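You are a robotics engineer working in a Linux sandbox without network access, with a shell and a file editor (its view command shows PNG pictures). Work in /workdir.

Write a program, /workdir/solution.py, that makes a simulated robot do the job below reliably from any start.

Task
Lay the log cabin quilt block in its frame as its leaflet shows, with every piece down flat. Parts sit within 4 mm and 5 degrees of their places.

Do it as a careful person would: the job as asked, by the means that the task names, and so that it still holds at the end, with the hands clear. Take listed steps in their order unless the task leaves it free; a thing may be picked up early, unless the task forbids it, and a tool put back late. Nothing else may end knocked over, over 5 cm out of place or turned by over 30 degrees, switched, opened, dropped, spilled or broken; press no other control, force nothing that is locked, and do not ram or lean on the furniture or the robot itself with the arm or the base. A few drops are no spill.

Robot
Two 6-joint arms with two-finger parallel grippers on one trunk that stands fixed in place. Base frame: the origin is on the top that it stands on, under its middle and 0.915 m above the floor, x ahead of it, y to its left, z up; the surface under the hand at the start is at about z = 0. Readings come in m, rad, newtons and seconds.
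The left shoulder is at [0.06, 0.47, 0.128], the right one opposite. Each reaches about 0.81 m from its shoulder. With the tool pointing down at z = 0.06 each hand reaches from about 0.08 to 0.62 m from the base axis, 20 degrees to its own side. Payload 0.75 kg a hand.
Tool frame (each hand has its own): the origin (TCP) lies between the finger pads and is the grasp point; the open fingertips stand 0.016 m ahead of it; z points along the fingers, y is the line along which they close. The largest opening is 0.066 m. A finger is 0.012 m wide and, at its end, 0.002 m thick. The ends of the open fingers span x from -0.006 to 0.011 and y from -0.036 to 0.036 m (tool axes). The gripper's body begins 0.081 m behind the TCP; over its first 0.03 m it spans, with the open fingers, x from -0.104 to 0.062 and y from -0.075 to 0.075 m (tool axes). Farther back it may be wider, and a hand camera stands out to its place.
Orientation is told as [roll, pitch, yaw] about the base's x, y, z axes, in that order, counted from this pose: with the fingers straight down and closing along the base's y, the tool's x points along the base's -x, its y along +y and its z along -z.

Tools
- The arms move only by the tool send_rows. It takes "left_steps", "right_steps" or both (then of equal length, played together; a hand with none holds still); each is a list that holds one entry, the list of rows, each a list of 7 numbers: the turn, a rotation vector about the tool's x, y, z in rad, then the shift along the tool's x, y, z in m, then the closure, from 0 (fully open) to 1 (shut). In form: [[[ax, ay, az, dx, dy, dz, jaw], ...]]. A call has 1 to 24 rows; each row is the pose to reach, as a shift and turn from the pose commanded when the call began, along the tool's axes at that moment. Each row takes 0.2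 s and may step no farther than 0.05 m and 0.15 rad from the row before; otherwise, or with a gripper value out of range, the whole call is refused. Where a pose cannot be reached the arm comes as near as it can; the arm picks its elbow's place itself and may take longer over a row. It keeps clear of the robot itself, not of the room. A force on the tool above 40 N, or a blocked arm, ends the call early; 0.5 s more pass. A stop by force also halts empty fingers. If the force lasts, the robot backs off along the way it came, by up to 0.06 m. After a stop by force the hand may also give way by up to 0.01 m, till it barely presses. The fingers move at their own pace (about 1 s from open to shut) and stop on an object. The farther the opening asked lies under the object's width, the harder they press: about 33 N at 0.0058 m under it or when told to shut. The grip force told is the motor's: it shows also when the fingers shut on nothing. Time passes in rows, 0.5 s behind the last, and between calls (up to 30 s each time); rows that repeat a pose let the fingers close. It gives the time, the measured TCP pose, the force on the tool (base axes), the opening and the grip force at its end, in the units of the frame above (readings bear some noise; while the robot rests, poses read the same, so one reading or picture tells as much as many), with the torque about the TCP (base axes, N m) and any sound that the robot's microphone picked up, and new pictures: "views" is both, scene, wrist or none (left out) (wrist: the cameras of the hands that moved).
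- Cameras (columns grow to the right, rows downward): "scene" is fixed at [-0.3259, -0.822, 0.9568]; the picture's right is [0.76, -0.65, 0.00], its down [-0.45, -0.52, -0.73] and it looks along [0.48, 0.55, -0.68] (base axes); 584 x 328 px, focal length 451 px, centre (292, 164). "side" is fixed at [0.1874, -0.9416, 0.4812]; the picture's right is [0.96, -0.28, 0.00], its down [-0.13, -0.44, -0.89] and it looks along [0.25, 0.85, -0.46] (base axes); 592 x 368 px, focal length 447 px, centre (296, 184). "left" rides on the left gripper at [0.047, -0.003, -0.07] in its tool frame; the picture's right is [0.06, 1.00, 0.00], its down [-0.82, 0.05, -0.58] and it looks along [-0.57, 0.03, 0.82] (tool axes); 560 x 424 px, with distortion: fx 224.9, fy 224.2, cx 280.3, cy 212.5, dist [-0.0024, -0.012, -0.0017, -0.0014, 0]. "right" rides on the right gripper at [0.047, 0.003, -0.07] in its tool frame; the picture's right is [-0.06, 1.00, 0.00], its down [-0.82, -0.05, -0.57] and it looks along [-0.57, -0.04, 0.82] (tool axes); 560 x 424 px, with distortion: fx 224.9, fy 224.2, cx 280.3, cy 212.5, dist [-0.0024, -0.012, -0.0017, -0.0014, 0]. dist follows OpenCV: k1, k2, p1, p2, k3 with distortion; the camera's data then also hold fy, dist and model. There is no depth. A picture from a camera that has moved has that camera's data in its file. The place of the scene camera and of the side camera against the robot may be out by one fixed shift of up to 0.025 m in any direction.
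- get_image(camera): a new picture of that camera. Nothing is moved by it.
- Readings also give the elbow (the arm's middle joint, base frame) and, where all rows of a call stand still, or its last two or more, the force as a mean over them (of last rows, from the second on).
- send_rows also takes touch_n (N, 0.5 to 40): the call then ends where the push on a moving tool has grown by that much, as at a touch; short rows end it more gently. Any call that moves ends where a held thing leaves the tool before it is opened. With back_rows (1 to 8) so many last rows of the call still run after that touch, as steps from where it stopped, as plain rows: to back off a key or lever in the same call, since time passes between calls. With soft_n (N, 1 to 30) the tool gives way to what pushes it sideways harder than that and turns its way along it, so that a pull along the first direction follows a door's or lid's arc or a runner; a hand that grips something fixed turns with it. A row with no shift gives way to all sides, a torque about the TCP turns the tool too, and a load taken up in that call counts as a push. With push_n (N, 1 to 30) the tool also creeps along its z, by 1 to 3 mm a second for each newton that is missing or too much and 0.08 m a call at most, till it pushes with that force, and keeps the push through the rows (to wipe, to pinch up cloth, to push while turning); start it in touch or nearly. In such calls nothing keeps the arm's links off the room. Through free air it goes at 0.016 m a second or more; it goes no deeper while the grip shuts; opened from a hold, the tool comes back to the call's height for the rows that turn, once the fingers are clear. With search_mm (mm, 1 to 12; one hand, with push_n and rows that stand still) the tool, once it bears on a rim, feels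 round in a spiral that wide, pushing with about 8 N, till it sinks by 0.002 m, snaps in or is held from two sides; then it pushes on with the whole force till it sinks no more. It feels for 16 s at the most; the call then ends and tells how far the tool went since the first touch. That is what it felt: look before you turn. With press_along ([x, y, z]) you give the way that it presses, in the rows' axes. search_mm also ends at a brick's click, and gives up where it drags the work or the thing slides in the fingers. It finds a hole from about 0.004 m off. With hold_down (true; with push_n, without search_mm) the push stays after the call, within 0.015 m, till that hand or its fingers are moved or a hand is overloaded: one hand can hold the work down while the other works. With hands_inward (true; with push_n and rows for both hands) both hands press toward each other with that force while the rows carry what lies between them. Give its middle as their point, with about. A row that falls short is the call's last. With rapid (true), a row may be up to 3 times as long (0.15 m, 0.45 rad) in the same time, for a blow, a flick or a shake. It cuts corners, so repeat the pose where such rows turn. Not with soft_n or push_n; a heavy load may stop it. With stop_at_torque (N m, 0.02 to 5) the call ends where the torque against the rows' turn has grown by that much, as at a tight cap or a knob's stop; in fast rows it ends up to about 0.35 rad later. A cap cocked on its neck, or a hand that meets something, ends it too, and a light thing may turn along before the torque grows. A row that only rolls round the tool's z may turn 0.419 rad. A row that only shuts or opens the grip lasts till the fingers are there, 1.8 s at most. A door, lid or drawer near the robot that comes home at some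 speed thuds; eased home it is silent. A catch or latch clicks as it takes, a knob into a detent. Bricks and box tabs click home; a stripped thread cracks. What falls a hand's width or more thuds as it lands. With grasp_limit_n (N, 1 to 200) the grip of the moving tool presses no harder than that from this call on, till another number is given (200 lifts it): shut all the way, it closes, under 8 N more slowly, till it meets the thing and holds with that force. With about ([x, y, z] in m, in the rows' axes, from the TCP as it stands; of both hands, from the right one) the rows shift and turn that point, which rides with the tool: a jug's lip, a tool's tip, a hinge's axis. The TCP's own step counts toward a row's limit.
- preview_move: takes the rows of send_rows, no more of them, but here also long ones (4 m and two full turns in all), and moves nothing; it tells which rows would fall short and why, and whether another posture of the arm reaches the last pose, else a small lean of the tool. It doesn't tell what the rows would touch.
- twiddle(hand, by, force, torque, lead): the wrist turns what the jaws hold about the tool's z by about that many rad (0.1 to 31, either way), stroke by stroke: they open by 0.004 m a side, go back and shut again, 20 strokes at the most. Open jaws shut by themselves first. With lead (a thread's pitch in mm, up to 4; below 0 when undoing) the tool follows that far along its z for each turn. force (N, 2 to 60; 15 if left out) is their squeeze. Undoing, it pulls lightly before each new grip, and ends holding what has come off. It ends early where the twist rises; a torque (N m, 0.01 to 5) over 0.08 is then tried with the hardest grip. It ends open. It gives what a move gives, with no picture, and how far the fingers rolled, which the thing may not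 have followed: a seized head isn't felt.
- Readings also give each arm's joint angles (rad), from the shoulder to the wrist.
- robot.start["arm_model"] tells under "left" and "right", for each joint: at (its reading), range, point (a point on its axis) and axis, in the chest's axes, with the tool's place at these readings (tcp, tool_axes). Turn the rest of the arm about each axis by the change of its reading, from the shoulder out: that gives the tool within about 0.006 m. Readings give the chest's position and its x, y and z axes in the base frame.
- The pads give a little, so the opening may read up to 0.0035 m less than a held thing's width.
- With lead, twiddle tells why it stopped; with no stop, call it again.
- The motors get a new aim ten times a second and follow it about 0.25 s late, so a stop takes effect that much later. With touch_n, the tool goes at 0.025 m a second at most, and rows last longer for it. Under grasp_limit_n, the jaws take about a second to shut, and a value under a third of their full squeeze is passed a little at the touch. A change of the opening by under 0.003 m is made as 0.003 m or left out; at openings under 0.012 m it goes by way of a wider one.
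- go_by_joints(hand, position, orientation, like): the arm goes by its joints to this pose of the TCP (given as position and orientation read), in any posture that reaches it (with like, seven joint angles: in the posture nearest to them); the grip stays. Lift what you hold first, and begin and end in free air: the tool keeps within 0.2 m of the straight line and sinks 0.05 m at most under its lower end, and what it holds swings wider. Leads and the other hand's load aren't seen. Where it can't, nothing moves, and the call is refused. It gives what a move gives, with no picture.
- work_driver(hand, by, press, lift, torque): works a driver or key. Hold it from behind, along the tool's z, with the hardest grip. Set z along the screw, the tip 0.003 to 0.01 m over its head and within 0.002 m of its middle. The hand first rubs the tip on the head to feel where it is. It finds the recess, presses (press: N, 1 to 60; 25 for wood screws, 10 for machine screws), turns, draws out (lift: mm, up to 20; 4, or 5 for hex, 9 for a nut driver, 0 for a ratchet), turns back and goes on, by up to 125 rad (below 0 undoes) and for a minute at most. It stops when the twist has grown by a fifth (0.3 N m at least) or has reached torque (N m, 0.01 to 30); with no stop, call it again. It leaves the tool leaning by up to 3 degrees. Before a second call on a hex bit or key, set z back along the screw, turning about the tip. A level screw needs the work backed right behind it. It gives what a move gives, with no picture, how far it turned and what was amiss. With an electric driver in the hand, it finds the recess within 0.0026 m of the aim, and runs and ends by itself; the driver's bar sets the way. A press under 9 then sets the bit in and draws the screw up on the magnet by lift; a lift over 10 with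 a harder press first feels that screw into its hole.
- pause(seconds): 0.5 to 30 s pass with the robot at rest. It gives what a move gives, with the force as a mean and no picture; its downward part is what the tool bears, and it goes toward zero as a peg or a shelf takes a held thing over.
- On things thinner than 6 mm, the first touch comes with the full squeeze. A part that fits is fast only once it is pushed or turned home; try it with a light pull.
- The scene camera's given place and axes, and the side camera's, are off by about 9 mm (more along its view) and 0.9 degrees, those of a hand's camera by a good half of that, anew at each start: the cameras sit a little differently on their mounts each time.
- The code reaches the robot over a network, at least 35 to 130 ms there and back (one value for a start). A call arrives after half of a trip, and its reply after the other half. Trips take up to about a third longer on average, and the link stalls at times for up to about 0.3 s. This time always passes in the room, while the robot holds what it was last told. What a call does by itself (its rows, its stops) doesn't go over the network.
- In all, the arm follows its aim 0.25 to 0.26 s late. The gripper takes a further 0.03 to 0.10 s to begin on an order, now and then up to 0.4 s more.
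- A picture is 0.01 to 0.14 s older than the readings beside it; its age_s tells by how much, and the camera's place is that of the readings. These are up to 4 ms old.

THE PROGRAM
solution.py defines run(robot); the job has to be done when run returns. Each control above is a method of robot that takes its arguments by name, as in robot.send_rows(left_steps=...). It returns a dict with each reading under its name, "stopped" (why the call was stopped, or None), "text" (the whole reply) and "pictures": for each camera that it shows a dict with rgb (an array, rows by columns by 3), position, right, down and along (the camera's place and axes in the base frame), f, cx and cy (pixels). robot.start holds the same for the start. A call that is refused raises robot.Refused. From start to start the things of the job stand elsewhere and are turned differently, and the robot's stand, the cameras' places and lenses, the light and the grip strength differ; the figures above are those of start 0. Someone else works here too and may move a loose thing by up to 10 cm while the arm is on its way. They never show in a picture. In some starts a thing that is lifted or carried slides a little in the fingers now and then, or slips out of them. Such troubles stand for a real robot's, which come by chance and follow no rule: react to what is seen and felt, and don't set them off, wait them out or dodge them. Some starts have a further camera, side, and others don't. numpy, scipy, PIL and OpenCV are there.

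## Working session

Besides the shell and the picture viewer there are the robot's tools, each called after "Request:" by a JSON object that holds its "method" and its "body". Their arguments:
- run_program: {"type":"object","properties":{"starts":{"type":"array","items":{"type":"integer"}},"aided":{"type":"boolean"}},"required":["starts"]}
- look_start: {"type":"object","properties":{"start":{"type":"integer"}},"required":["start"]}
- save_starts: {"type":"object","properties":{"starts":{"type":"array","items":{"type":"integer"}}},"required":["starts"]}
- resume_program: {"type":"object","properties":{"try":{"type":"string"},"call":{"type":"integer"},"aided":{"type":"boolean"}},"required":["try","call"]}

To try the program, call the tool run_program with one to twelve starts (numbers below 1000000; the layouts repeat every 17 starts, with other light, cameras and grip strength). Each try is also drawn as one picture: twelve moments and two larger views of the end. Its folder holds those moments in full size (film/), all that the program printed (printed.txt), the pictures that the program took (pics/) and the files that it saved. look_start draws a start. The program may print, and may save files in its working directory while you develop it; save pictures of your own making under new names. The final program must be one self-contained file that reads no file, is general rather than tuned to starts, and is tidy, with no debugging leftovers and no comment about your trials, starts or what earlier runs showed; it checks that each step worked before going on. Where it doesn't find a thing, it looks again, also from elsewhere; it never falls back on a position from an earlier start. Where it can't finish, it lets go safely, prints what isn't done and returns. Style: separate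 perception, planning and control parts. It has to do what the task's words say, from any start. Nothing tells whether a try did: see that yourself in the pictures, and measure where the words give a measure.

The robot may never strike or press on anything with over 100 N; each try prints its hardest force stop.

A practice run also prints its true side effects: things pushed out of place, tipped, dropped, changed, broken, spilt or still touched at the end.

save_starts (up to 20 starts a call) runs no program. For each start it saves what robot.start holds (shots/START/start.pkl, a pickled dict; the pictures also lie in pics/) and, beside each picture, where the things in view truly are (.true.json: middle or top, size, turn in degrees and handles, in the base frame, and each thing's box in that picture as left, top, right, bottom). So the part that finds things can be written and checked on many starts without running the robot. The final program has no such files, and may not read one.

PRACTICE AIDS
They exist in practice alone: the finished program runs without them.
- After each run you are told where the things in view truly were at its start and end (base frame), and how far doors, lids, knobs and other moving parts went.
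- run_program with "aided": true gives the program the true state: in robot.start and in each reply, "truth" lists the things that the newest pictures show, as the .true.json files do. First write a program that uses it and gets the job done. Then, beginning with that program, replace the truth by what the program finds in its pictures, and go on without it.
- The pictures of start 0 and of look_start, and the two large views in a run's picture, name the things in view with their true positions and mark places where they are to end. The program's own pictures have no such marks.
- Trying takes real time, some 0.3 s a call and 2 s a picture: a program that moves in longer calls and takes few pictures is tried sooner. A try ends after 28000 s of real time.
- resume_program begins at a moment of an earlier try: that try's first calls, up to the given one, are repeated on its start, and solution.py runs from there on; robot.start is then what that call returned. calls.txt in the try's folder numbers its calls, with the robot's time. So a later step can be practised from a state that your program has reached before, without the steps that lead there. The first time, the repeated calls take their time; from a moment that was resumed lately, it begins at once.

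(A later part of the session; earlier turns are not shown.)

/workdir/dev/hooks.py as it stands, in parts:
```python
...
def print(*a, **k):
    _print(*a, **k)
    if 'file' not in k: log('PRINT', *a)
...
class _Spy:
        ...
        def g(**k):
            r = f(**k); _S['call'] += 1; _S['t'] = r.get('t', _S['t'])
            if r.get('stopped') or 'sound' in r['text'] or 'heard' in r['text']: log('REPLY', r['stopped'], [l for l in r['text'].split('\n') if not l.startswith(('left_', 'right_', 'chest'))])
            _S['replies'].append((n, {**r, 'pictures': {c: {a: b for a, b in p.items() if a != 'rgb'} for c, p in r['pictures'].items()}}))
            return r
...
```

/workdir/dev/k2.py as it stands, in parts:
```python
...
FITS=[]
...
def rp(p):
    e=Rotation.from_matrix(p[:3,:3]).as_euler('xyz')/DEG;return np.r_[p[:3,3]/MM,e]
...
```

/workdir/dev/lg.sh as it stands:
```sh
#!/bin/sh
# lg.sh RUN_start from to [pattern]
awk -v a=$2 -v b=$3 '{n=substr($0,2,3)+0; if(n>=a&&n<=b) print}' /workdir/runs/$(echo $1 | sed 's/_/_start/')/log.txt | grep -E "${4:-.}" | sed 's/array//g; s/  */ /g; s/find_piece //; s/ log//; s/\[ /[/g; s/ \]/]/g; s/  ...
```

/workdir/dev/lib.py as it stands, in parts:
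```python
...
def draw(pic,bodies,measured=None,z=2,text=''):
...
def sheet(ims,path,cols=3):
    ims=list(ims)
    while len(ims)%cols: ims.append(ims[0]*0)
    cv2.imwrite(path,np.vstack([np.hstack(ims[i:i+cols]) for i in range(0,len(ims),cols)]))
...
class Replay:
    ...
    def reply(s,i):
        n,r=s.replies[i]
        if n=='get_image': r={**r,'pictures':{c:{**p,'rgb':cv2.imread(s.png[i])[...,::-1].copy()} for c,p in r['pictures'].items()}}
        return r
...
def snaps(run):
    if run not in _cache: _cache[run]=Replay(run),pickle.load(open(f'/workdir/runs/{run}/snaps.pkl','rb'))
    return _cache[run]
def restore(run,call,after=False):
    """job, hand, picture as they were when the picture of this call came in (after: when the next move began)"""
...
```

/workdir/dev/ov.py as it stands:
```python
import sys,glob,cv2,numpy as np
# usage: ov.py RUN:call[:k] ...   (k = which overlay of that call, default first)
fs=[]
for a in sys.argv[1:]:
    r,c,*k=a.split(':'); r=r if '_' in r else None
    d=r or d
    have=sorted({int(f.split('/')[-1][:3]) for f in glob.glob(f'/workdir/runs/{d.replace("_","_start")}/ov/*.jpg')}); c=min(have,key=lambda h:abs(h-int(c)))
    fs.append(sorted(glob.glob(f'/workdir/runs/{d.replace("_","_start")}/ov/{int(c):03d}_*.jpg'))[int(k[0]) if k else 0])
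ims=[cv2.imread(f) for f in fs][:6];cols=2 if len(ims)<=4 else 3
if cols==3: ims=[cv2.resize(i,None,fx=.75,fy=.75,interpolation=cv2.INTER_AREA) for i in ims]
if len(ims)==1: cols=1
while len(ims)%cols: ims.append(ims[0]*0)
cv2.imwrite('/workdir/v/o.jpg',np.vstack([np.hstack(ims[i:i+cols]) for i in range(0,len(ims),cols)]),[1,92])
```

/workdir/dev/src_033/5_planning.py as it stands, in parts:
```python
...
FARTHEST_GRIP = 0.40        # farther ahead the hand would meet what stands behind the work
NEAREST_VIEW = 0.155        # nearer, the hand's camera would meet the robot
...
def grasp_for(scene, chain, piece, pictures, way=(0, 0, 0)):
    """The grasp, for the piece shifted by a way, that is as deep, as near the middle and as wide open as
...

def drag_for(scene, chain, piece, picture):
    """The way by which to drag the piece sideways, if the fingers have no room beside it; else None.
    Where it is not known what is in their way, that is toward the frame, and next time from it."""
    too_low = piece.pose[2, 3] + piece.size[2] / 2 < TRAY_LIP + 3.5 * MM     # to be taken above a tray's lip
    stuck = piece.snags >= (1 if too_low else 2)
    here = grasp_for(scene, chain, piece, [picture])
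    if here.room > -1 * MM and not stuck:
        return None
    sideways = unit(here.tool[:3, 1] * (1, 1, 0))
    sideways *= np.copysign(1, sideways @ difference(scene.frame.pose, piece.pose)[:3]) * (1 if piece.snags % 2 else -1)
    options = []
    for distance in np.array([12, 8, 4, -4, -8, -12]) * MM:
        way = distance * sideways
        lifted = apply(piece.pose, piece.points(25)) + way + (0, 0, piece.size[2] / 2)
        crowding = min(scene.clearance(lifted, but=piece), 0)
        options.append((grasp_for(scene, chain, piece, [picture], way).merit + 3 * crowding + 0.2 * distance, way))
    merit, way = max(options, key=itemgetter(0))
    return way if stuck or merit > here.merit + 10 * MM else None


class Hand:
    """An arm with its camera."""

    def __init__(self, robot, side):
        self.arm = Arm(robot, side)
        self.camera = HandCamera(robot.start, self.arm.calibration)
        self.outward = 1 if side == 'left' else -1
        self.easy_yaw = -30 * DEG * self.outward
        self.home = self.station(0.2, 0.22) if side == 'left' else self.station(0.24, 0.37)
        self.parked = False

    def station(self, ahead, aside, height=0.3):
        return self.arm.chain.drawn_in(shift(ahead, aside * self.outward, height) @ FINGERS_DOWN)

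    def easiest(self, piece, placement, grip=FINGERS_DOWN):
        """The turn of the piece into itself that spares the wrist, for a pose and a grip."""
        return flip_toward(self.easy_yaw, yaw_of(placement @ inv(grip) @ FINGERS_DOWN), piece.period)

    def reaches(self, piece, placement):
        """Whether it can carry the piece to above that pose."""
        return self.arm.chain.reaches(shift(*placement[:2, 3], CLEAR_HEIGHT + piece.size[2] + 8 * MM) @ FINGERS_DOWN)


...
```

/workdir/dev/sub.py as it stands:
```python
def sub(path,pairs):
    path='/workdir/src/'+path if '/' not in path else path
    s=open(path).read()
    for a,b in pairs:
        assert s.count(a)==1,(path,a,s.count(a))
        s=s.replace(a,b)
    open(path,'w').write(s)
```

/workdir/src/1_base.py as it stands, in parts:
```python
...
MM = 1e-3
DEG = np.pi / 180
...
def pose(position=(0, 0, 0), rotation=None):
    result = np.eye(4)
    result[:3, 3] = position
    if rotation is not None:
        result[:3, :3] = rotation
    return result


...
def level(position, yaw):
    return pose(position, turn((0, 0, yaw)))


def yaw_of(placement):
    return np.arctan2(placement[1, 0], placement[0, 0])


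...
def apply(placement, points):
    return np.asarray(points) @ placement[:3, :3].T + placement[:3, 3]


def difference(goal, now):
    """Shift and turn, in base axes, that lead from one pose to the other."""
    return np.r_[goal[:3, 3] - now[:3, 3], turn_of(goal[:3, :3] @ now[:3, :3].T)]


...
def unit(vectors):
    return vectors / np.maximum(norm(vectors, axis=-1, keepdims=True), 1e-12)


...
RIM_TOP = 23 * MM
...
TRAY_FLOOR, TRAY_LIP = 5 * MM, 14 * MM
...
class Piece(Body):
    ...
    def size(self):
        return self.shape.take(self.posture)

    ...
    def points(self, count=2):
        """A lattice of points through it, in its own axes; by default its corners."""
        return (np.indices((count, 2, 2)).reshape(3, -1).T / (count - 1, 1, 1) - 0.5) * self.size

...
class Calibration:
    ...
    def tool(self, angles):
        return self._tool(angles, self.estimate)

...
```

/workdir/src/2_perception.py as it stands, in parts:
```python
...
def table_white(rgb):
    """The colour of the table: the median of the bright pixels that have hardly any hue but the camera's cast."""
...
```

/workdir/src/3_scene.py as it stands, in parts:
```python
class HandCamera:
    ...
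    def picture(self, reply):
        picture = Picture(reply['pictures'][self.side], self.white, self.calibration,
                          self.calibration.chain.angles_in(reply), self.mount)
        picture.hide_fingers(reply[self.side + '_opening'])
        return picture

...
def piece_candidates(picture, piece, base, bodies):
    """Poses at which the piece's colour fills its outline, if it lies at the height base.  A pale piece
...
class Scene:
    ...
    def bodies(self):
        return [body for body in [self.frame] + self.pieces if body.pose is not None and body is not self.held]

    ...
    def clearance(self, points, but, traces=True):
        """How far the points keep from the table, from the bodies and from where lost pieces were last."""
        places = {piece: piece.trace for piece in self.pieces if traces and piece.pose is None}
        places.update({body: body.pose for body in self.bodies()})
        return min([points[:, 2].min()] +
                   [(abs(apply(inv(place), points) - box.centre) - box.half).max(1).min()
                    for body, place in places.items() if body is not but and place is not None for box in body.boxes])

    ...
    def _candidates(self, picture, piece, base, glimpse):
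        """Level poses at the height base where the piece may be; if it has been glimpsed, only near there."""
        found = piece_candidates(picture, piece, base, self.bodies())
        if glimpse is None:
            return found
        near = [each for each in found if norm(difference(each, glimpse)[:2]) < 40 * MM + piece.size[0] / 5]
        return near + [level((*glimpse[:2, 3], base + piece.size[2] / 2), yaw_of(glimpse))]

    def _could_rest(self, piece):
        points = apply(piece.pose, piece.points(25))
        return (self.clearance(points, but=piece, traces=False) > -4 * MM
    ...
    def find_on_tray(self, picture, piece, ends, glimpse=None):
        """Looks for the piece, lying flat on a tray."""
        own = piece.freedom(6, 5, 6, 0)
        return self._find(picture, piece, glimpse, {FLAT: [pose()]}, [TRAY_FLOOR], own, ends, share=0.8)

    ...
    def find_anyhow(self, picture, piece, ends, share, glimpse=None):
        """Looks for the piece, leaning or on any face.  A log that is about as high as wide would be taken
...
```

```bash
cd /workdir; cat dev/k6.py; cat dev/k2.py; cat dev/lib.py; grep -n "Mishap\|drag\|Not done" runs/033_start79/log.txt | tail -40 | cut -c1-220
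```

```text
# drag_for / grasp_for at the first picture of every pick of recorded runs
exec(open('/workdir/dev/k2.py').read().split('ims=[]')[0])
import re
for run in sys.argv[1:]:
    run=run.replace('_','_start'); L=open(f'/workdir/runs/{run}/log.txt').read().split('\n'); rb,ss=snaps(run); n=0
    for i,l in enumerate(L):
        m=re.match(r'\[ *(\d+) +\d+\] PICK (\w+) (.*)',l)
        if not m: continue
        c=min([k for k,a in ss if a and k>int(m[1])],default=None)
        if c is None: continue
        job,h,pic=restore(run,c,True); sc=job.scene; p=next(q for q in sc.pieces if q.name==m[3])
        if p.pose is None: continue
        t=time.time(); g=grasp_for(sc,h.arm.chain,p,[pic]); w=drag_for(sc,h.arm.chain,p,pic); n+=1
        if w is not None or g.merit<.03:
            print(run,c,p.name,'merit %.0f room %.1f op %.0f depth %.1f'%(g.merit/MM,g.room/MM,g.opening/MM,g.depth/MM),'way',None if w is None else w/MM,rp(p.pose).round(0),'%.1fs'%(time.time()-t))
    print(run,n,'picks')
exec(open('/workdir/dev/lib.py').read())
FITS=[]
_o=Fit.support
def sup(s,*b):
    r=_o(s,*b);FITS.append((r,b[0].pose));return r
Fit.support=sup
def rp(p):
    e=Rotation.from_matrix(p[:3,:3]).as_euler('xyz')/DEG;return np.r_[p[:3,3]/MM,e]
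ims=[]
for a in sys.argv[1:]:
    run,c,name=a.split(':');run=run.replace('_','_start')
    job,h,pic=restore(run,int(c));p=job.scene.pieces[int(name)];FITS.clear();t=time.time();p.elusive=True;p.tumbles=1
    if job.scene.held is p: job.scene.held=None
    f=job.scene.find_anyhow(pic,p,0,.6);print(a,f,len(FITS),'%.1fs'%(time.time()-t),f and (rp(p.pose),p.posture))
    for r,q in sorted(FITS,key=lambda x:-x[0].merit)[:5]: print('    %.2f e%.2f c%.2f L%.0f'%(r.merit,r.edges,r.colour,r.length),np.array(r.ends),rp(q))
    ims.append(draw(pic,job.scene.bodies(),[p] if f else None,z=1.1,text=a))
sheet(ims,'/workdir/v/o.jpg',3)
import sys,pickle,glob,json,time
for _f in sorted(glob.glob('/workdir/src/[0-9]_*.py')): exec(compile(open(_f).read(),_f,'exec'))
np.set_printoptions(suppress=True,linewidth=200,precision=3)
def read_cam(p): return pose(p['position'],Rotation.from_matrix(np.c_[p['right'],p['down'],p['along']]).as_matrix())
def draw(pic,bodies,measured=None,z=2,text=''):
    im=np.clip(pic.rgb[...,::-1]*(.6+.4*pic.clear[...,None]),0,255).astype(np.uint8)
    im=cv2.resize(im,None,fx=z,fy=z,interpolation=cv2.INTER_CUBIC)
    e=Edges(pic,bodies,measured or bodies)
    if len(e.point):
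        o,s=e.offsets(2)
        for p,a,b,al in zip(e.pixel,o,s,e.alone):
            c=((0,255,0) if al else (255,255,0)) if abs(a)<(1 if al else 2) and b>9 else (0,0,255)
            cv2.circle(im,tuple(np.int32((p+.5)*z*16-8).tolist()),int(z*10),c,-1,cv2.LINE_AA,4)
    im=np.ascontiguousarray(im[::-1,::-1]);cv2.putText(im,text,(5,18),0,.5,(0,255,255),1,cv2.LINE_AA)
    return im
def sheet(ims,path,cols=3):
    ims=list(ims)
    while len(ims)%cols: ims.append(ims[0]*0)
    cv2.imwrite(path,np.vstack([np.hstack(ims[i:i+cols]) for i in range(0,len(ims),cols)]))
U=np.array([MM]*3+[DEG]*3)
import os
class Replay:
    class Refused(Exception): pass
    def __init__(s,run):
        d=f'/workdir/runs/{run}'; s.start,s.replies=pickle.load(open(d+'/replies.pkl','rb')); s.n=0
        pngs=[f for f in sorted(glob.glob(d+'/pics/*.png'),key=lambda f:int(os.path.basename(f).split('_')[0])) if not os.path.basename(f).startswith('000_')]
        s.png=dict(zip([i for i,(n,_) in enumerate(s.replies) if n=='get_image'],pngs))
    def reply(s,i):
        n,r=s.replies[i]
        if n=='get_image': r={**r,'pictures':{c:{**p,'rgb':cv2.imread(s.png[i])[...,::-1].copy()} for c,p in r['pictures'].items()}}
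        return r
    def __getattr__(s,name):
        def f(**k):
            if s.n>=len(s.replies) or s.replies[s.n][0]!=name: raise KeyboardInterrupt(f'diverged at {s.n}')
            s.n+=1; return s.reply(s.n-1)
        return f
_cache={}
def snaps(run):
    if run not in _cache: _cache[run]=Replay(run),pickle.load(open(f'/workdir/runs/{run}/snaps.pkl','rb'))
    return _cache[run]
def restore(run,call,after=False):
    """job, hand, picture as they were when the picture of this call came in (after: when the next move began)"""
    rb,ss=snaps(run); s=ss[call,after]; job=Job(rb); sc=job.scene
    for h,(est,mount,white,reply) in zip(job.hands,s['hands']):
        h.arm.calibration.estimate=est.copy(); h.camera.mount=mount; h.camera.white=white; h.arm.reply=rb.start if reply<0 else rb.replies[reply][1]
    for b,(p,on,laid) in zip([sc.frame]+sc.pieces,s['bodies']):
        b.pose=p
        if b is not sc.frame: b.on_frame,b.laid=on,laid
    sc.belief.covariance=s['cov'].copy(); hand=job.hands[s['hand']]
    if s['held'] is not None: sc.held=sc.pieces[s['held']]; job.holder=job.hands[s['holder']]; job.grip=s['grip']
    pic=hand.camera.picture({**hand.arm.reply,'pictures':rb.reply(call-1)['pictures']})
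    return job,hand,pic
136:[ 95   180] PRINT Mishap: forced drop.
175:[115   254] PRINT Mishap: the fingers do not get down beside the long pink log.
201:[128   286] PRINT Mishap: the fingers do not get down beside the long pink log.
227:[141   322] PRINT Mishap: the fingers do not get down beside the long pink log.
252:[154   350] PRINT Mishap: the fingers do not get down beside the long pink log.
278:[167   384] PRINT Mishap: the fingers do not get down beside the long pink log.
303:[181   416] PRINT Mishap: the fingers do not get down beside the long pink log.
329:[196   448] PRINT Mishap: the fingers do not get down beside the long pink log.
330:[196   448] PRINT Not done, as the fingers do not get down beside the long pink log.  Not laid: long pink log, short pink log, long purple log, short purple log, long yellow log, short yellow log, long green log, sho
```

```bash
cd /workdir; cat dev/hooks.py; cat dev/extra.py; cat dev/build.sh; ls runs | tail -20; ls runs/033_start79 | head -20
```

```text
# ---------------- development hooks ----------------
import sys as _sys, pickle as _pickle, time as _time, os as _os, traceback as _tb
np.set_printoptions(suppress=True, linewidth=200, precision=1)
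_LOG = open('log.txt', 'w'); _S = dict(n=0, call=0, t=0, job=None, replies=[]); _ims = []
def log(*a):
    print(f'[{_S["call"]:3d} {_S["t"]:5.0f}]', *a, file=_LOG); _LOG.flush()
_print = print
def print(*a, **k):
    _print(*a, **k)
    if 'file' not in k: log('PRINT', *a)
_U = np.array([MM] * 3 + [DEG] * 3)
def _draw(pic, bodies, measured=None, z=1.5, text=''):
    im = np.clip(pic.rgb[..., ::-1] * (.7 + .3 * pic.clear[..., None]), 0, 255).astype(np.uint8)
    im = cv2.resize(im, None, fx=z, fy=z, interpolation=cv2.INTER_CUBIC)
    e = Edges(pic, bodies, measured or bodies)
    if len(e.point):
        o, s = e.offsets(2)
        for p, a, b, al in zip(e.pixel, o, s, e.alone):
            c = ((0, 255, 0) if al else (255, 255, 0)) if abs(a) < (1 if al else 2) and b > 9 else (0, 0, 255)
            cv2.circle(im, tuple(np.int32((p + .5) * z * 16 - 8).tolist()), int(z * 10), c, -1, cv2.LINE_AA, 4)
    im = np.ascontiguousarray(im[::-1, ::-1]); cv2.putText(im, text, (5, 18), 0, .55, (0, 255, 255), 1, cv2.LINE_AA)
    return im
def _save(pic, bodies, text, measured=None):
    _os.makedirs('ov', exist_ok=True); _S['n'] += 1
    cv2.imwrite(f'ov/{_S["call"]:03d}_{_S["n"]:03d}.jpg', _draw(pic, bodies, measured, text=f'{_S["call"]} {text}'), [1, 85])
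def _wrap(cls, name):
    def deco(f):
        old = getattr(cls, name); setattr(cls, name, lambda *a, **k: f(old, *a, **k))
    return deco
_sup = []
@_wrap(Fit, 'support')
def _(old, s, *b):
    r = old(s, *b); _sup[:] = [f'L{r.length:.0f} e{r.edges:.2f} c{r.colour:.2f} ends{[round(float(x),2) for x in r.ends]}', s]
    return r
@_wrap(Fit, 'conclude')
def _(old, s, ok):
    body = s.measured[0]; y = s.root @ s.moved
    a = inv(s.first[body]) @ s.picture.calibration._tool(s.picture.angles, s.first[s.picture.calibration]); b = inv(body.pose) @ s.picture.tool
    log('  follow', body.name, ok, _sup[0], 'rel', difference(b, a) / _U, 'chi %.1f' % norm(s.moved), 'at', body.pose[:3, 3] / MM, round(yaw_of(body.pose) / DEG, 1))
    _save(s.picture, s.bodies, f'{"" if ok else "FAILED "}follow {body.name} {_sup[0]}', s.measured)
    return old(s, ok)
_match = []
@_wrap(Print, '_settle')
def _(old, s, *a):
    r = old(s, *a); _match.append(round(float(r[0]), 2)); return r
@_wrap(Print, 'locate')
def _(old, s, pic, guess):
    _match.clear(); r = old(s, pic, guess); sc = _S['job'].scene
    if sc.held is None:
        piece = next(p for p in sc.pieces if s in (p.print, p.top))
        log('  print', piece.name, 'top' if s is piece.top else 'other', _match, None if r is None else difference(inv(guess) @ r, pose()) / _U)
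        if r is not None: keep, piece.pose = piece.pose, r; _save(pic, sc.bodies(), f'print {_match}', [piece]); piece.pose = keep
    return r
@_wrap(Job, '__init__')
def _(old, s, robot): old(s, robot); _S['job'] = s
@_wrap(Scene, 'follow_held')
def _(old, s, pic, grip):
    clear = pic.clear.copy(); _sup[:] = ['']; r = old(s, pic, grip)
    nominal = inv(shift(z=s.held.size[2] / 2 + FINGERTIP) @ FINGERS_DOWN)
    log('  held', _match, _sup[0], None if r is None else difference(inv(nominal) @ r, pose()) / _U, 'SLID %.1f' % ((r[2, 3] - grip[2, 3]) / MM) if r is not None and abs(r[2, 3] - grip[2, 3]) > 1e-3 else '')
    after, pic.clear = pic.clear, clear; _save(pic, s.bodies() + [s.held], f'held {r is not None} {_match} {_sup[0]}', [s.held]); pic.clear = after
    return r
@_wrap(Scene, 'shows')
def _(old, s, pic, piece):
    r = old(s, pic, piece); log('  shows', piece.name, r); return r
@_wrap(Scene, 'find_frame')
def _(old, s, pic):
    r = old(s, pic); log('  find_frame', r, _sup[:1], s.frame.pose is not None and (s.frame.pose[:2, 3] / MM, round(yaw_of(s.frame.pose) / DEG, 1)))
    r or _save(pic, s.bodies(), f'find_frame {r}'); return r
for _n in ('find_on_tray', 'find_anyhow'):
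    def _mk(n):
        @_wrap(Scene, n)
        def _(old, s, pic, piece, *a, **k):
            r = old(s, pic, piece, *a, **k)
            if r or k.get('ends') != 2:
                log('  find_piece', n, {'ends': k.get('ends')}, piece.name, r, r and (piece.pose[:3, 3] / MM, Rotation.from_matrix(piece.pose[:3, :3]).as_euler('xyz') / DEG, 'frame' * int(piece.on_frame), '' if piece.posture == FLAT else 'SIDE' if piece.posture == ON_SIDE else 'END', piece.tumbles))
                _save(pic, s.bodies(), f'{n} {piece.name} {r}')
            return r
    _mk(_n)
@_wrap(Arm, 'move')
def _(old, s, *goals, **k):
    c = _S['call']
    old(s, *goals, **k)
    log('  move', s.side[0], goals[-1][:3, 3] / MM, round(yaw_of(goals[-1] @ FINGERS_DOWN) / DEG), 'miss', difference(s.tool, goals[-1]) / _U, 'calls', _S['call'] - c, 'op', round(s.opening / MM, 1))
@_wrap(Seat, 'misfit')
def _(old, s, placement):
    r = old(s, placement)
    if _sys._getframe(2).f_code.co_name == 'ease': return r
    q = inv(s.pose) @ placement; e = apply(q @ flip_toward(0, yaw_of(q), s.period), np.array([(1, 0, -1), (-1, 0, -1)]) * s.size / 2); e = e[np.argsort(-e[:, 0])]
    log('  MISFIT along %.1f' % (e[:, 0].mean() / MM), 'outward', e[:, 1] * (s.side or 1) / MM, 'up', (e[:, 2] - FLOOR) / MM); return r
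@_wrap(HandCamera, 'calibrate')
def _(old, s, replies):
    m = s.mount; r = old(s, replies); log('  mount', s.side, r, difference(s.mount, m) / _U); return r
for _n in [n for n in ('pick', 'insert', 'hand_on', 'check', 'search', 'let_go', 'inspect', 'nudge', 'push_out', 'survey', 'set_down', 'turn_over', 'give_up_hold', 'drag', 'reach_down') if hasattr(Job, n)]:
    def _mk(n):
        @_wrap(Job, n)
        def _(old, s, *a, **k):
            log(n.upper(), *[x.name if hasattr(x, 'name') else x.arm.side for x in a if isinstance(x, (Piece, Hand))]); return old(s, *a, **k)
    _mk(_n)
class _Spy:
    def __init__(s, robot): s._r = robot; s.start = robot.start; s.Refused = robot.Refused
    def __getattr__(s, n):
        f = getattr(s._r, n)
        def g(**k):
            r = f(**k); _S['call'] += 1; _S['t'] = r.get('t', _S['t'])
            if r.get('stopped') or 'sound' in r['text'] or 'heard' in r['text']: log('REPLY', r['stopped'], [l for l in r['text'].split('\n') if not l.startswith(('left_', 'right_', 'chest'))])
            _S['replies'].append((n, {**r, 'pictures': {c: {a: b for a, b in p.items() if a != 'rgb'} for c, p in r['pictures'].items()}}))
            return r
        return g
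_run = run
def run(robot):
    t0 = _time.process_time()
    try: _run(_Spy(robot))
    except Exception: log(_tb.format_exc()); raise
    finally:
        _pickle.dump((robot.start, _S['replies']), open('replies.pkl', 'wb')); log('cpu', round(_time.process_time() - t0))
@_wrap(Arm, 'settle')
def _(old, s, goal, within):
    c = _S['call']; old(s, goal, within)
    if _S['call'] > c and _sys._getframe(2).f_code.co_name != 'move': log('  settle', 'miss', difference(s.tool, goal) / _U, 'calls', _S['call'] - c)
_grasp_for, _drag_for = grasp_for, drag_for
def grasp_for(*a):
    g = _grasp_for(*a)
    if _sys._getframe(1).f_code.co_name == 'pick' and g.merit < 0.03: log('  GRASP merit %.0f room %.1f op %.0f depth %.0f' % (g.merit / MM, g.room / MM, g.opening / MM, g.depth / MM))
    return g
def drag_for(*a):
    w = _drag_for(*a)
    if w is not None: log('  WAY', w / MM, 'snags', a[2].snags)
    return w
_D = {}
def _rng(job):
    if not _D: _D['rng'] = np.random.default_rng(int(abs(job.left.arm.robot.start['left_position'][0]) * 1e6) + 78)
    return _D['rng']
def _drop(job, hand, kind, tool=None):
    log('FORCED DROP', kind, job.scene.held.name)
    arm = hand.arm
    if tool is not None: arm.move(tool)
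    closure = arm.closure
    arm.set_fingers(job.scene.held.size[1] + 8 * MM); arm.closure = closure; arm._rows([np.zeros(6)])
    arm.command = None
    raise Mishap('forced drop')
@_wrap(Job, 'line_up')
def _(old, s, hand, placement, within):
    piece = s.scene.held; rng = _rng(s); kind = None
    if piece not in _D and rng.random() < .33:
        kind = _D[piece] = rng.choice(['lift', 'mid', 'seat', 'roll'], p=[.1, .55, .2, .15])
    tool = hand.arm.tool
    if kind == 'lift': _drop(s, hand, kind)
    if kind in ('mid', 'roll'):
        s.flip = hand.easiest(piece, s.scene.frame.pose @ placement, s.grip)
        goal = displaced(tool, difference(s.aloft(hand, s.tool_for(placement) @ shift(x=.05)), tool) * rng.uniform(.1, 1))
        goal = s.aloft(hand, goal @ spin(y=rng.normal(0, .12)))
        if kind == 'roll': goal = s.aloft(hand, goal @ spin(x=rng.choice([-1, 1]) * 30 * DEG))
        for other in s.hands:
            if other is not hand: s.park(other)
        _drop(s, hand, kind, goal)
    old(s, hand, placement, within)
    if kind == 'seat': _drop(s, hand, kind, s.aloft(hand, hand.arm.tool) @ shift(*rng.normal(0, .012, 2)) @ spin(z=rng.normal(0, .15)))
#!/bin/sh
cd /workdir && cat src/[0-9]_*.py > solution.py
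[ "$1" = final ] || cat dev/hooks.py >> solution.py
[ -f dev/extra.py ] && [ "$1" != final ] && cat dev/extra.py >> solution.py
python3 -m py_compile solution.py && rm -rf __pycache__ && wc -l solution.py
032_start65
032_start66
032_start67
032_start68
032_start69
032_start70
032_start71
032_start72
033_start62
033_start65
033_start67
033_start72
033_start73
033_start74
033_start75
033_start76
033_start77
033_start78
033_start79
033_start80
calls.txt
film
film.png
log.txt
ov
pics
printed.txt
replies.pkl
snaps.pkl
solution.py
```

```bash
cd /workdir; sed -n 136,232p runs/033_start79/log.txt | grep -v "  move" | cut -c1-200; python3 dev/ov.py 033_79:103 :118 :131 :144 :157 :183
```

```text
[ 95   180] PRINT Mishap: forced drop.
[ 96   180] GIVE_UP_HOLD
[ 97   182] SEARCH long pink log
[ 99   184]   find_piece find_on_tray {'ends': 2} short cream log True (array([152.7, 250.2,  19.6]), array([ 0. ,  0. , -5.3]), '', '', 0)
[ 99   184]   find_piece find_anyhow {'ends': 0} long pink log True (array([180. ,  64.6,   5.4]), array([-0.5, -0.7, -3. ]), '', '', 1)
[101   195]   follow frame True L1520 e0.91 c0.99 ends[1.0, 1.0] rel [ 0.8  0.5  0.   0.   0.1 -0.1] chi 1.0 at [223.7 -74.5   0. ] -3.2
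[101   195]   find_piece find_on_tray {'ends': 1} long pink log True (array([179.8,  64.6,   6.1]), array([ 0. ,  0. , -2.9]), '', '', 1)
[101   195]   print long pink log top [0.09, 0.08] None
[101   195]   print long pink log top [0.04, 0.07] None
[101   195]   find_piece find_anyhow {'ends': 1} long pink log True (array([179.7,  64.7,   6.6]), array([ 0.2,  0.2, -2.8]), '', '', 1)
[101   195]   print long pink log top [0.09, 0.08] None
[101   195]   print long pink log top [0.04, 0.04] None
[101   195] PICK right long pink log
[104   221]   follow frame True L1258 e0.96 c0.99 ends[1.0, 1.0] rel [ 0.3  0.4 -0.1  0.   0.  -0. ] chi 0.7 at [223.9 -74.7   0. ] -3.2
[104   221]   print long pink log other [0.86] [ 0.2  0.1  0.1  0.2 -0.2 -0. ]
[104   221]   print long pink log top [0.1, 0.09] None
[104   221]   print long pink log top [0.03, 0.06] None
[104   221]   WAY [ 0.6 12.   0. ] snags 0
[104   221] DRAG right long pink log
[110   238]   follow frame True L1128 e0.93 c0.99 ends[1.0, 1.0] rel [ 0.2  0.4  0.  -0.   0.  -0.1] chi 0.3 at [223.9 -75.    0. ] -3.1
[110   238]   print long pink log other [0.32, 0.93] [ 1.1 -3.7 -0.1  0.2  0.1 -2.6]
[110   238]   print long pink log top [0.01, 0.09] None
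[110   238]   print long pink log top [0.01, 0.13] None
[112   245]   follow frame True L1294 e0.93 c0.98 ends[1.0, 1.0] rel [-0.2  0.3  0.3 -0.  -0.   0. ] chi 0.9 at [223.9 -75.2   0. ] -3.1
[112   245]   print long pink log other [0.89] [-0.2  0.3  0.7 -0.1  0.2  0. ]
[112   245]   print long pink log top [0.01, 0.1] None
[112   245]   print long pink log top [0.01, 0.13] None
[112   245] REACH_DOWN right long pink log
[115   254] PRINT Mishap: the fingers do not get down beside the long pink log.
[115   254] PICK right long pink log
[117   257]   follow frame True L1175 e0.96 c0.99 ends[1.0, 1.0] rel [ 0.2 -0.2 -0.1 -0.   0.1 -0. ] chi 0.9 at [223.9 -75.    0. ] -3.1
[117   257]   print long pink log other [0.93] [-0.4  0.1  0.3  0.1  0.4 -0. ]
[117   257]   print long pink log top [0.03, 0.1] None
[117   257]   print long pink log top [-0.0, 0.1] None
[117   257]   WAY [0.4 4.  0. ] snags 1
[117   257] DRAG right long pink log
[123   272]   follow frame True L1076 e0.97 c0.99 ends[1.0, 1.0] rel [ 0.1  0.   0.  -0.  -0.   0. ] chi 0.4 at [223.7 -75.    0. ] -3.1
[123   272]   print long pink log other [0.92] [-0.1 -3.7  0.2 -0.1  0.2 -0. ]
[123   272]   print long pink log top [0.04, 0.12] None
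[123   272]   print long pink log top [0.04, 0.12] None
[123   272]   GRASP merit 28 room 1.9 op 32 depth 5
[125   278]   follow frame True L1391 e0.96 c0.99 ends[0.88, 1.0] rel [-0.1  0.4  0.4 -0.   0.   0. ] chi 0.9 at [223.7 -75.3   0. ] -3.1
[125   278]   print long pink log other [0.87] [-0.1  0.3  0.5 -0.1  0.1  0. ]
[125   278]   print long pink log top [0.03, 0.2] None
[125   278]   print long pink log top [0.0, 0.16] None
[125   278] REACH_DOWN right long pink log
[128   286] PRINT Mishap: the fingers do not get down beside the long pink log.
[128   286] PICK right long pink log
[130   289]   follow frame True L1180 e0.95 c0.99 ends[1.0, 1.0] rel [-0.1  0.2 -0.1  0.   0.1 -0.1] chi 0.8 at [223.9 -75.3   0. ] -3.1
[130   289]   print long pink log other [0.92] [-0.2 -0.2  0.1 -0.3  0.4  0.1]
[130   289]   print long pink log top [0.03, 0.06] None
[130   289]   print long pink log top [-0.03, 0.13] None
[130   289]   WAY [ 1.2 11.9  0. ] snags 2
[130   289] DRAG right long pink log
[136   306]   follow frame True L1001 e0.96 c0.99 ends[1.0, 1.0] rel [-0.2 -0.  -0.  -0.   0.   0. ] chi 0.4 at [224.1 -75.3   0. ] -3.1
[136   306]   print long pink log other [0.01, 0.47] None
[136   306]   follow long pink log True L495 e0.99 c1.00 ends[1.0, 1.0] rel [-0.5 10.7  0.3 -0.   0.1  0.2] chi 2.4 at [181.6  73.9   6.7] -5.8
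[136   306]   print long pink log top [0.05, 0.11] None
[136   306]   print long pink log top [0.01, 0.11] None
[138   313]   follow frame True L1380 e0.96 c0.99 ends[1.0, 1.0] rel [0.3 0.1 0.2 0.  0.  0.1] chi 1.1 at [223.8 -75.3   0. ] -3.1
[138   313]   print long pink log other [0.88] [-0.2  0.6  0.9 -0.1  0.1  0.1]
[138   313]   print long pink log top [0.03, 0.09] None
[138   313]   print long pink log top [0.02, 0.11] None
[138   313] REACH_DOWN right long pink log
[141   322] PRINT Mishap: the fingers do not get down beside the long pink log.
[141   322] PICK right long pink log
[143   324]   follow frame True L1150 e0.98 c0.99 ends[1.0, 1.0] rel [-0.1  0.  -0.1 -0.   0.1  0. ] chi 0.6 at [223.9 -75.3   0. ] -3.2
[143   324]   print long pink log other [0.93] [-0.  -0.3 -0.2 -0.2  0.4  0. ]
[143   324]   print long pink log top [0.01, 0.09] None
```

View /workdir/v/o.jpg

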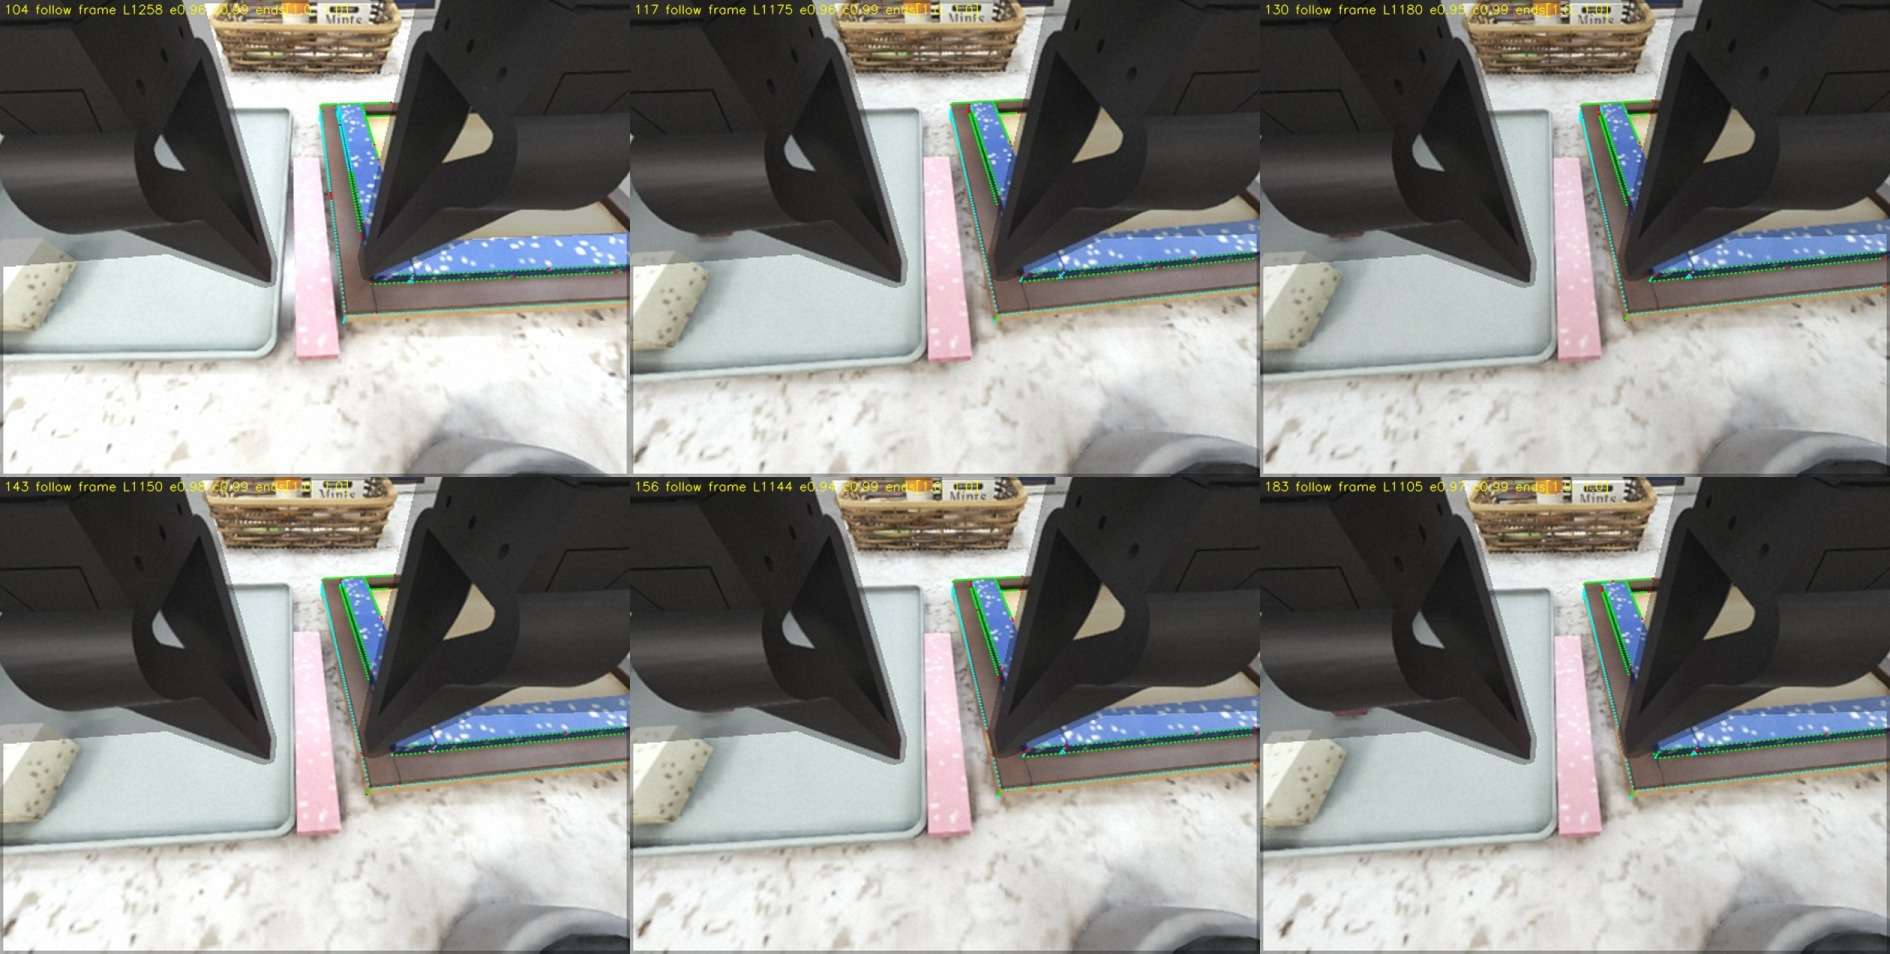

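```bash
cd /workdir; export OMP_NUM_THREADS=1; cat > /tmp/e1.py <<'EOF'
exec(open('/workdir/dev/sub.py').read())
s=open('/workdir/src/5_planning.py').read()
a=s.index('def drag_for('); b=s.index('class Hand:')
new='''def drag_for(scene, chain, piece, picture):
    """The way by which to drag the piece, if the fingers have no room beside it; else None.  Where it is
    not known what is in their way, that leads toward the frame, next time from it, and past it if need be."""
    too_low = piece.pose[2, 3] + piece.size[2] / 2 < TRAY_LIP + 3.5 * MM     # to be taken above a tray's lip
    stuck = piece.snags >= (1 if too_low else 2)
    here = grasp_for(scene, chain, piece, [picture])
    if here.room > -1 * MM and not stuck:
        return None
    lengthways, sideways = unit(here.tool[:3, :2].T * (1, 1, 0))
    sideways *= np.copysign(1, sideways @ difference(scene.frame.pose, piece.pose)[:3]) * (1 if piece.snags % 2 else -1)
    steps = product(range(-160, 161, 40), [10]) if stuck else product([0], (12, 8, 4, -4, -8, -12))
    options = []
    for along, across in np.array(list(steps)) * MM:
        way = along * lengthways + across * sideways
        if not along or NEAREST_VIEW < piece.pose[0, 3] + way[0] < FARTHEST_GRIP - 30 * MM:
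            lifted = apply(piece.pose, piece.points(25)) + way + (0, 0, piece.size[2] / 2)
            crowding = min(scene.clearance(lifted, but=piece), 0)
            merit = grasp_for(scene, chain, piece, [picture], way).merit
            options.append((merit + 3 * crowding + 0.2 * across - 0.1 * abs(along), way))
    merit, way = max(options, key=itemgetter(0))
    return way if stuck or merit > here.merit + 10 * MM else None


'''
open('/workdir/src/5_planning.py','w').write(s[:a]+new+s[b:])
EOF
python3 /tmp/e1.py; cat > dev/k7.py <<'EOF'
exec(open('/workdir/dev/k2.py').read().split('ims=[]')[0])
for a in sys.argv[1:]:
    run,c,i,sn=a.split(':'); run=run.replace('_','_start')
    job,h,pic=restore(run,int(c),True); sc=job.scene; p=sc.pieces[int(i)]; p.snags=int(sn)
    t=time.time(); w=drag_for(sc,h.arm.chain,p,pic); g=grasp_for(sc,h.arm.chain,p,[pic],(0,0,0) if w is None else w)
    print(a,rp(p.pose).round(0),None if w is None else w/MM,'merit %.0f room %.1f'%(g.merit/MM,g.room/MM),g.tool[:3,3]/MM,'%.1fs'%(time.time()-t))
EOF
python3 dev/k7.py 033_79:104:2:0 033_79:117:2:1 033_79:130:2:2 033_79:143:2:3; W=190 dev/lg.sh 033_62 100 125 "" | head -50
```

```text
033_79:104:2:0 [180.  65.   7.   0.  -0.  -3.] [ 0.598 11.985  0.   ] merit 39 room 2.5 [180.398  76.49   21.18 ] 1.4s
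033_79:117:2:1 [181.  73.   7.   1.   0.  -6.] [158.256 -25.592  -0.   ] merit 29 room 2.5 [362.241  44.691  25.009] 0.2s
033_79:130:2:2 [181.  73.   7.   1.   0.  -6.] [0.978 9.952 0.   ] merit 34 room 2.5 [181.952  82.462  25.153] 0.2s
033_79:143:2:3 [182.  74.   7.   1.   0.  -6.] [158.171 -26.114  -0.   ] merit 28 room 2.5 [362.62   45.292  24.82 ] 0.2s
[100 281] follow frame True L1004 e0.95 c0.92 ends[0.9, 1.0] rel [-0.5 0.2 0.1 0. -0. 0.] chi 0.5 at [221.3 -78.8 0.] -4.3
[100 281] print long blue other [0.99] [-0.2 0.2 -0.9 2.5 0. 0.2]
[100 281] print long blue top [0.03, 0.17] None
[100 281] print long blue top [0.03, 0.18] None
[100 281] MISFIT along -0.5 outward [1. 0.8] up [-0.7 -1.4]
[100 281] SEARCH short blue
[101 287] move l [184. 121.3 180.] 0 miss [0.2 1.1 -0.8 0.3 0.2 0.1] calls 1 op 66.1
[102 287] find_on_tray e2 short blue True (([220.9, 120.2, 11.9]), ([0., 0., -6.7]), 0)
[102 287] PICK left short blue
[103 292] move l [159.1 127.5 88.] -7 miss [-0.5 -0.5 1.7 -0.1 -0. 0.1] calls 1 op 41.0
[104 292] follow short blue True L450 e0.96 c1.00 ends[0.62, 1.0] rel [0.3 0.2 0.1 0. 0. 0.1] chi 0.1 at [220.6 120. 11.8] -6.8
[105 294] move l [220.6 120. 45.3] -7 miss [-1.9 1.1 -0.2 0. 0.1 -0.1] calls 1 op 41.0
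[106 294] print short blue top [0.98] [0.1 1.7 -0.4 0.2 -0.1 -0.]
[106 294] REACH_DOWN left short blue
[107 297] move l [220.8 121.6 38.9] -7 miss [0.4 0.6 0.7 -0. 0. 0.2] calls 1 op 41.0
[108 299] move l [220.8 121.6 25.9] -7 miss [-0.4 -0.7 0.5 -0.1 -0. -0.2] calls 1 op 41.0
[110 303] move l [220.6 120.8 84.8] -7 miss [-0.5 0.7 -1.9 0.2 0. 0.1] calls 1 op 23.2
[110 303] HAND_ON left short blue
[110 303] FORCED DROP mid short blue
[111 306] move l [187.1 10.7 92.] -5 miss [-1.4 2.5 -1.2 0.2 0.1 -0.1] calls 1 op 23.2
[113 308] PRINT Mishap: forced drop.
[114 309] GIVE_UP_HOLD
[115 310] SEARCH short blue
[116 312] move l [160. 16.5 180.] 0 miss [-0. -0.2 -1.4 0.2 0. -0.] calls 1 op 65.4
[117 312] find_anyhow e0 short blue False False
[118 319] move l [200. 220. 300.] 0 miss [-0.8 0.3 0.1 0.1 0.1 0.1] calls 1 op 65.4
[119 319] find_on_tray e2 long pink True (([248.7, 177.3, 11.8]), ([0., 0., -6.8]), 0)
[119 319] find_anyhow e0 short blue False False
[120 327] move l [170. 50. 220.] 0 miss [0.4 0.5 -0.3 -0. -0. -0.1] calls 1 op 65.4
[121 327] find_anyhow e0 short blue False False
[122 332] move l [280. 60. 220.] 0 miss [-1.4 -0.3 -0.3 -0.1 -0.1 -0.1] calls 1 op 65.4
[123 332] find_anyhow e0 short blue False False
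[124 339] move l [160. 220. 220.] 0 miss [-0.4 -0.2 -0.2 0. -0.2 0.1] calls 1 op 65.4
[125 339] find_anyhow e0 short blue False False
```

```bash
cd /workdir; export OMP_NUM_THREADS=1; cat > /tmp/e2.py <<'EOF'
exec(open('/workdir/dev/sub.py').read())
sub('3_scene.py',[('''        """Level poses at the height base where the piece may be; if it has been glimpsed, only near there."""
        found = piece_candidates(picture, piece, base, self.bodies())
        if glimpse is None:
            return found
        near = [each for each in found if norm(difference(each, glimpse)[:2]) < 40 * MM + piece.size[0] / 5]
        return near + [level((*glimpse[:2, 3], base + piece.size[2] / 2), yaw_of(glimpse))]
''','''        """Level poses at the height base where the piece may be; if it has been glimpsed, only near there.
        On a piece of its own colour it yields no candidate, so where it fell is one."""
        found, hint = piece_candidates(picture, piece, base, self.bodies()), glimpse
        if glimpse is not None:
            found = [each for each in found if norm(difference(each, glimpse)[:2]) < 40 * MM + piece.size[0] / 5]
        elif base > RIM_TOP:
            hint = piece.trace
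        return found + ([] if hint is None else [level((*hint[:2, 3], base + piece.size[2] / 2), yaw_of(hint))])
''')])
EOF
python3 /tmp/e2.py; cat > dev/k8.py <<'EOF'
exec(open('/workdir/dev/k2.py').read().split('ims=[]')[0])
ims=[]
for a in sys.argv[1:]:
    run,c,name,x,y,yaw=a.split(':');run=run.replace('_','_start')
    job,h,pic=restore(run,int(c));p=job.scene.pieces[int(name)];FITS.clear();t=time.time();p.tumbles=1
    p.trace=level((float(x)*MM,float(y)*MM,.07),float(yaw)*DEG)
    f=job.scene.find_anyhow(pic,p,0,.6);print(a,f,len(FITS),'%.1fs'%(time.time()-t),f and (rp(p.pose),p.posture))
    for r,q in sorted(FITS,key=lambda x:-x[0].merit)[:5]: print('    %.2f e%.2f c%.2f L%.0f'%(r.merit,r.edges,r.colour,r.length),np.array(r.ends),rp(q))
    ims.append(draw(pic,job.scene.bodies(),[p] if f else None,z=1.1,text=a))
sheet(ims,'/workdir/v/o.jpg',3)
EOF
python3 dev/k8.py 033_62:117:1:189:13:-5 033_62:121:1:189:13:-5 033_62:123:1:189:13:-5
```

```text
033_62:117:1:189:13:-5 True 24 3.6s (array([184.755,  10.094,  37.797,  -5.623,   0.527,  -8.599]), (0, 1, 2))
    1.38 e0.92 c1.00 L590 [0.727 0.875] [184.755  10.094  37.797 174.377   0.527  -8.599]
    1.34 e0.95 c1.00 L301 [0.875] [184.923  11.038  37.338   1.608  -0.217  -8.584]
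    1.34 e0.95 c1.00 L301 [0.875] [184.881  10.899  37.      0.255  -0.374  -8.6  ]
    1.34 e0.95 c1.00 L297 [0.875] [184.943  11.1    37.612   2.226   0.012  -8.476]
    1.25 e0.85 c1.00 L292 [1.] [185.206  14.938  36.267  89.849   2.702  -8.587]
033_62:121:1:189:13:-5 True 24 3.7s (array([184.614,  10.76 ,  37.798,  -1.45 ,   0.468,  -8.533]), (0, 1, 2))
    1.47 e0.97 c1.00 L303 [1. 1.] [184.614  10.76   37.798  -1.45    0.468  -8.533]
    1.43 e0.94 c1.00 L485 [1.    0.875] [184.667  10.985  38.802  -0.669   1.066  -8.589]
    1.28 e0.91 c0.99 L521 [0.246 0.5  ] [186.577  10.507  37.038  -0.006  -5.526  -7.617]
    1.27 e0.87 c0.99 L560 [1.] [185.026  13.114  49.227   4.635   7.682  -9.388]
    1.26 e0.81 c0.99 L552 [0.748 0.875] [184.301   8.916  39.907 161.714   2.391  -8.796]
033_62:123:1:189:13:-5 True 24 2.8s (array([184.598,  18.427,  52.455,  10.913,   5.684,  -9.945]), (0, 1, 2))
    1.33 e0.94 c0.99 L223 [0.984] [186.21   11.857  36.275 165.326   5.88  -10.286]
    1.30 e1.00 c1.00 L202 [] [187.335  13.529  37.492  -1.378   7.68  -10.406]
    1.21 e0.91 c1.00 L177 [] [186.062   9.235  38.415  83.194  11.676 -11.597]
    1.21 e0.91 c1.00 L295 [] [184.598  18.427  52.455  10.913   5.684  -9.945]
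    1.18 e0.88 c1.00 L291 [] [183.867  16.438  41.3    10.098  -4.857  -8.06 ]
```

View /workdir/v/o.jpg

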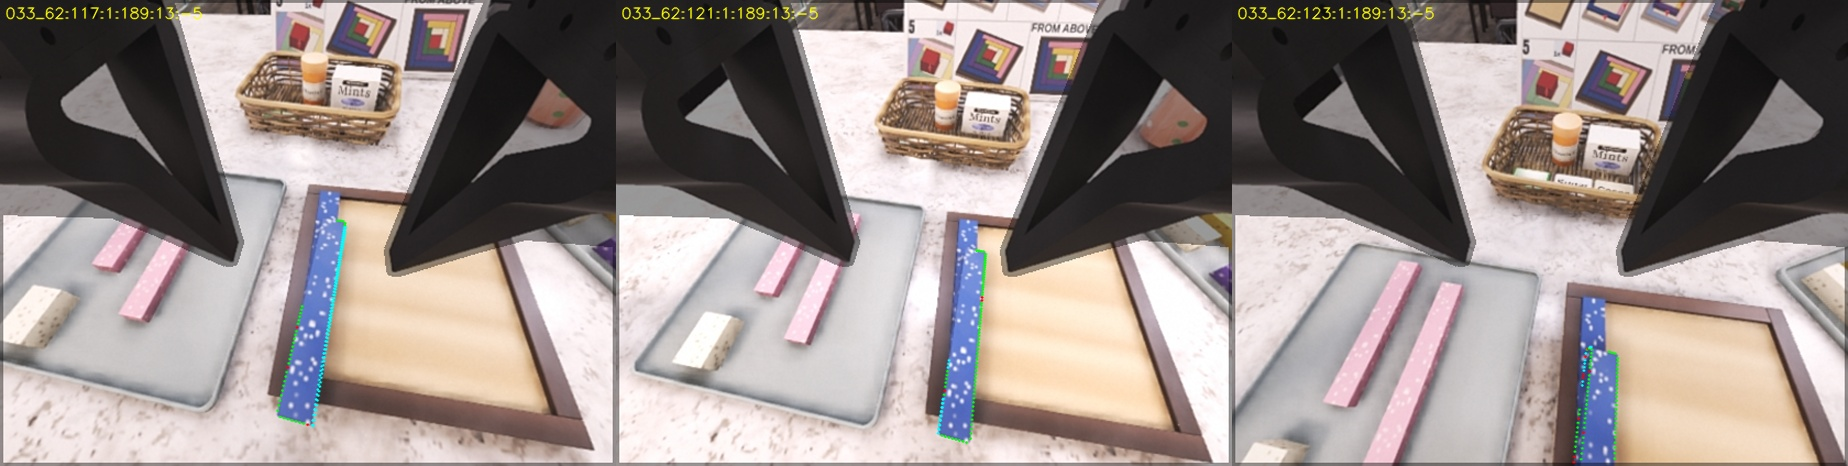

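```bash
cd /workdir; export OMP_NUM_THREADS=1; grep -n "SEARCH\|Not done" runs/033_start73/log.txt | tail -3 | cut -c1-200;  grep -n "SEARCH\|Not done" runs/033_start80/log.txt | tail -3| cut -c1-200; cat > dev/k9.py <<'EOF'
exec(open('/workdir/dev/k2.py').read().split('ims=[]')[0])
ims=[]
for a in sys.argv[1:]:
    run,c,name=a.split(':');run=run.replace('_','_start')
    job,h,pic=restore(run,int(c)); rb,ss=snaps(run)
    side=h.arm.side
    first=[i for i,(n,r) in enumerate(rb.replies) if n=='get_image' and side in r['pictures']][:2]
    old=h.camera.white; h.camera.white=np.median([table_white(rb.reply(i)['pictures'][side]['rgb']) for i in first],axis=0)
    pic=h.camera.picture({**h.arm.reply,'pictures':rb.reply(int(c)-1)['pictures']})
    p=job.scene.pieces[int(name)];FITS.clear();t=time.time();p.tumbles=0;p.pose=None
    f=job.scene.find_on_tray(pic,p,2);print(a,old,h.camera.white,f,len(FITS),'%.1fs'%(time.time()-t),f and (rp(p.pose),p.posture))
    for r,q in sorted(FITS,key=lambda x:-x[0].merit)[:2]: print('    %.2f e%.2f c%.2f L%.0f'%(r.merit,r.edges,r.colour,r.length),np.array(r.ends),rp(q))
    ims.append(draw(pic,job.scene.bodies(),[p] if f else None,z=1.1,text=a))
sheet(ims,'/workdir/v/o.jpg',3)
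EOF
W=150 dev/lg.sh 033_80 0 999 "find_anyhow e0 short purple\|SEARCH" | tail -16; W=150 dev/lg.sh 033_73 480 999 "find_anyhow e0 short cream\|SEARCH" | tail -16
```

```text
674:[447   877] SEARCH long cream log
721:[474   931] SEARCH short cream log
764:[513  1136] PRINT Not done, as the short cream log is not to be found.  Not laid: short cream log, red hearth square.
146:[108   201] SEARCH long pink log
352:[233   472] SEARCH short purple log
386:[262   548] PRINT Not done, as the short purple log is not to be found.  Not laid: short purple log, long yellow log, short yellow log, long green log, short green log, long cream log, short cream
```

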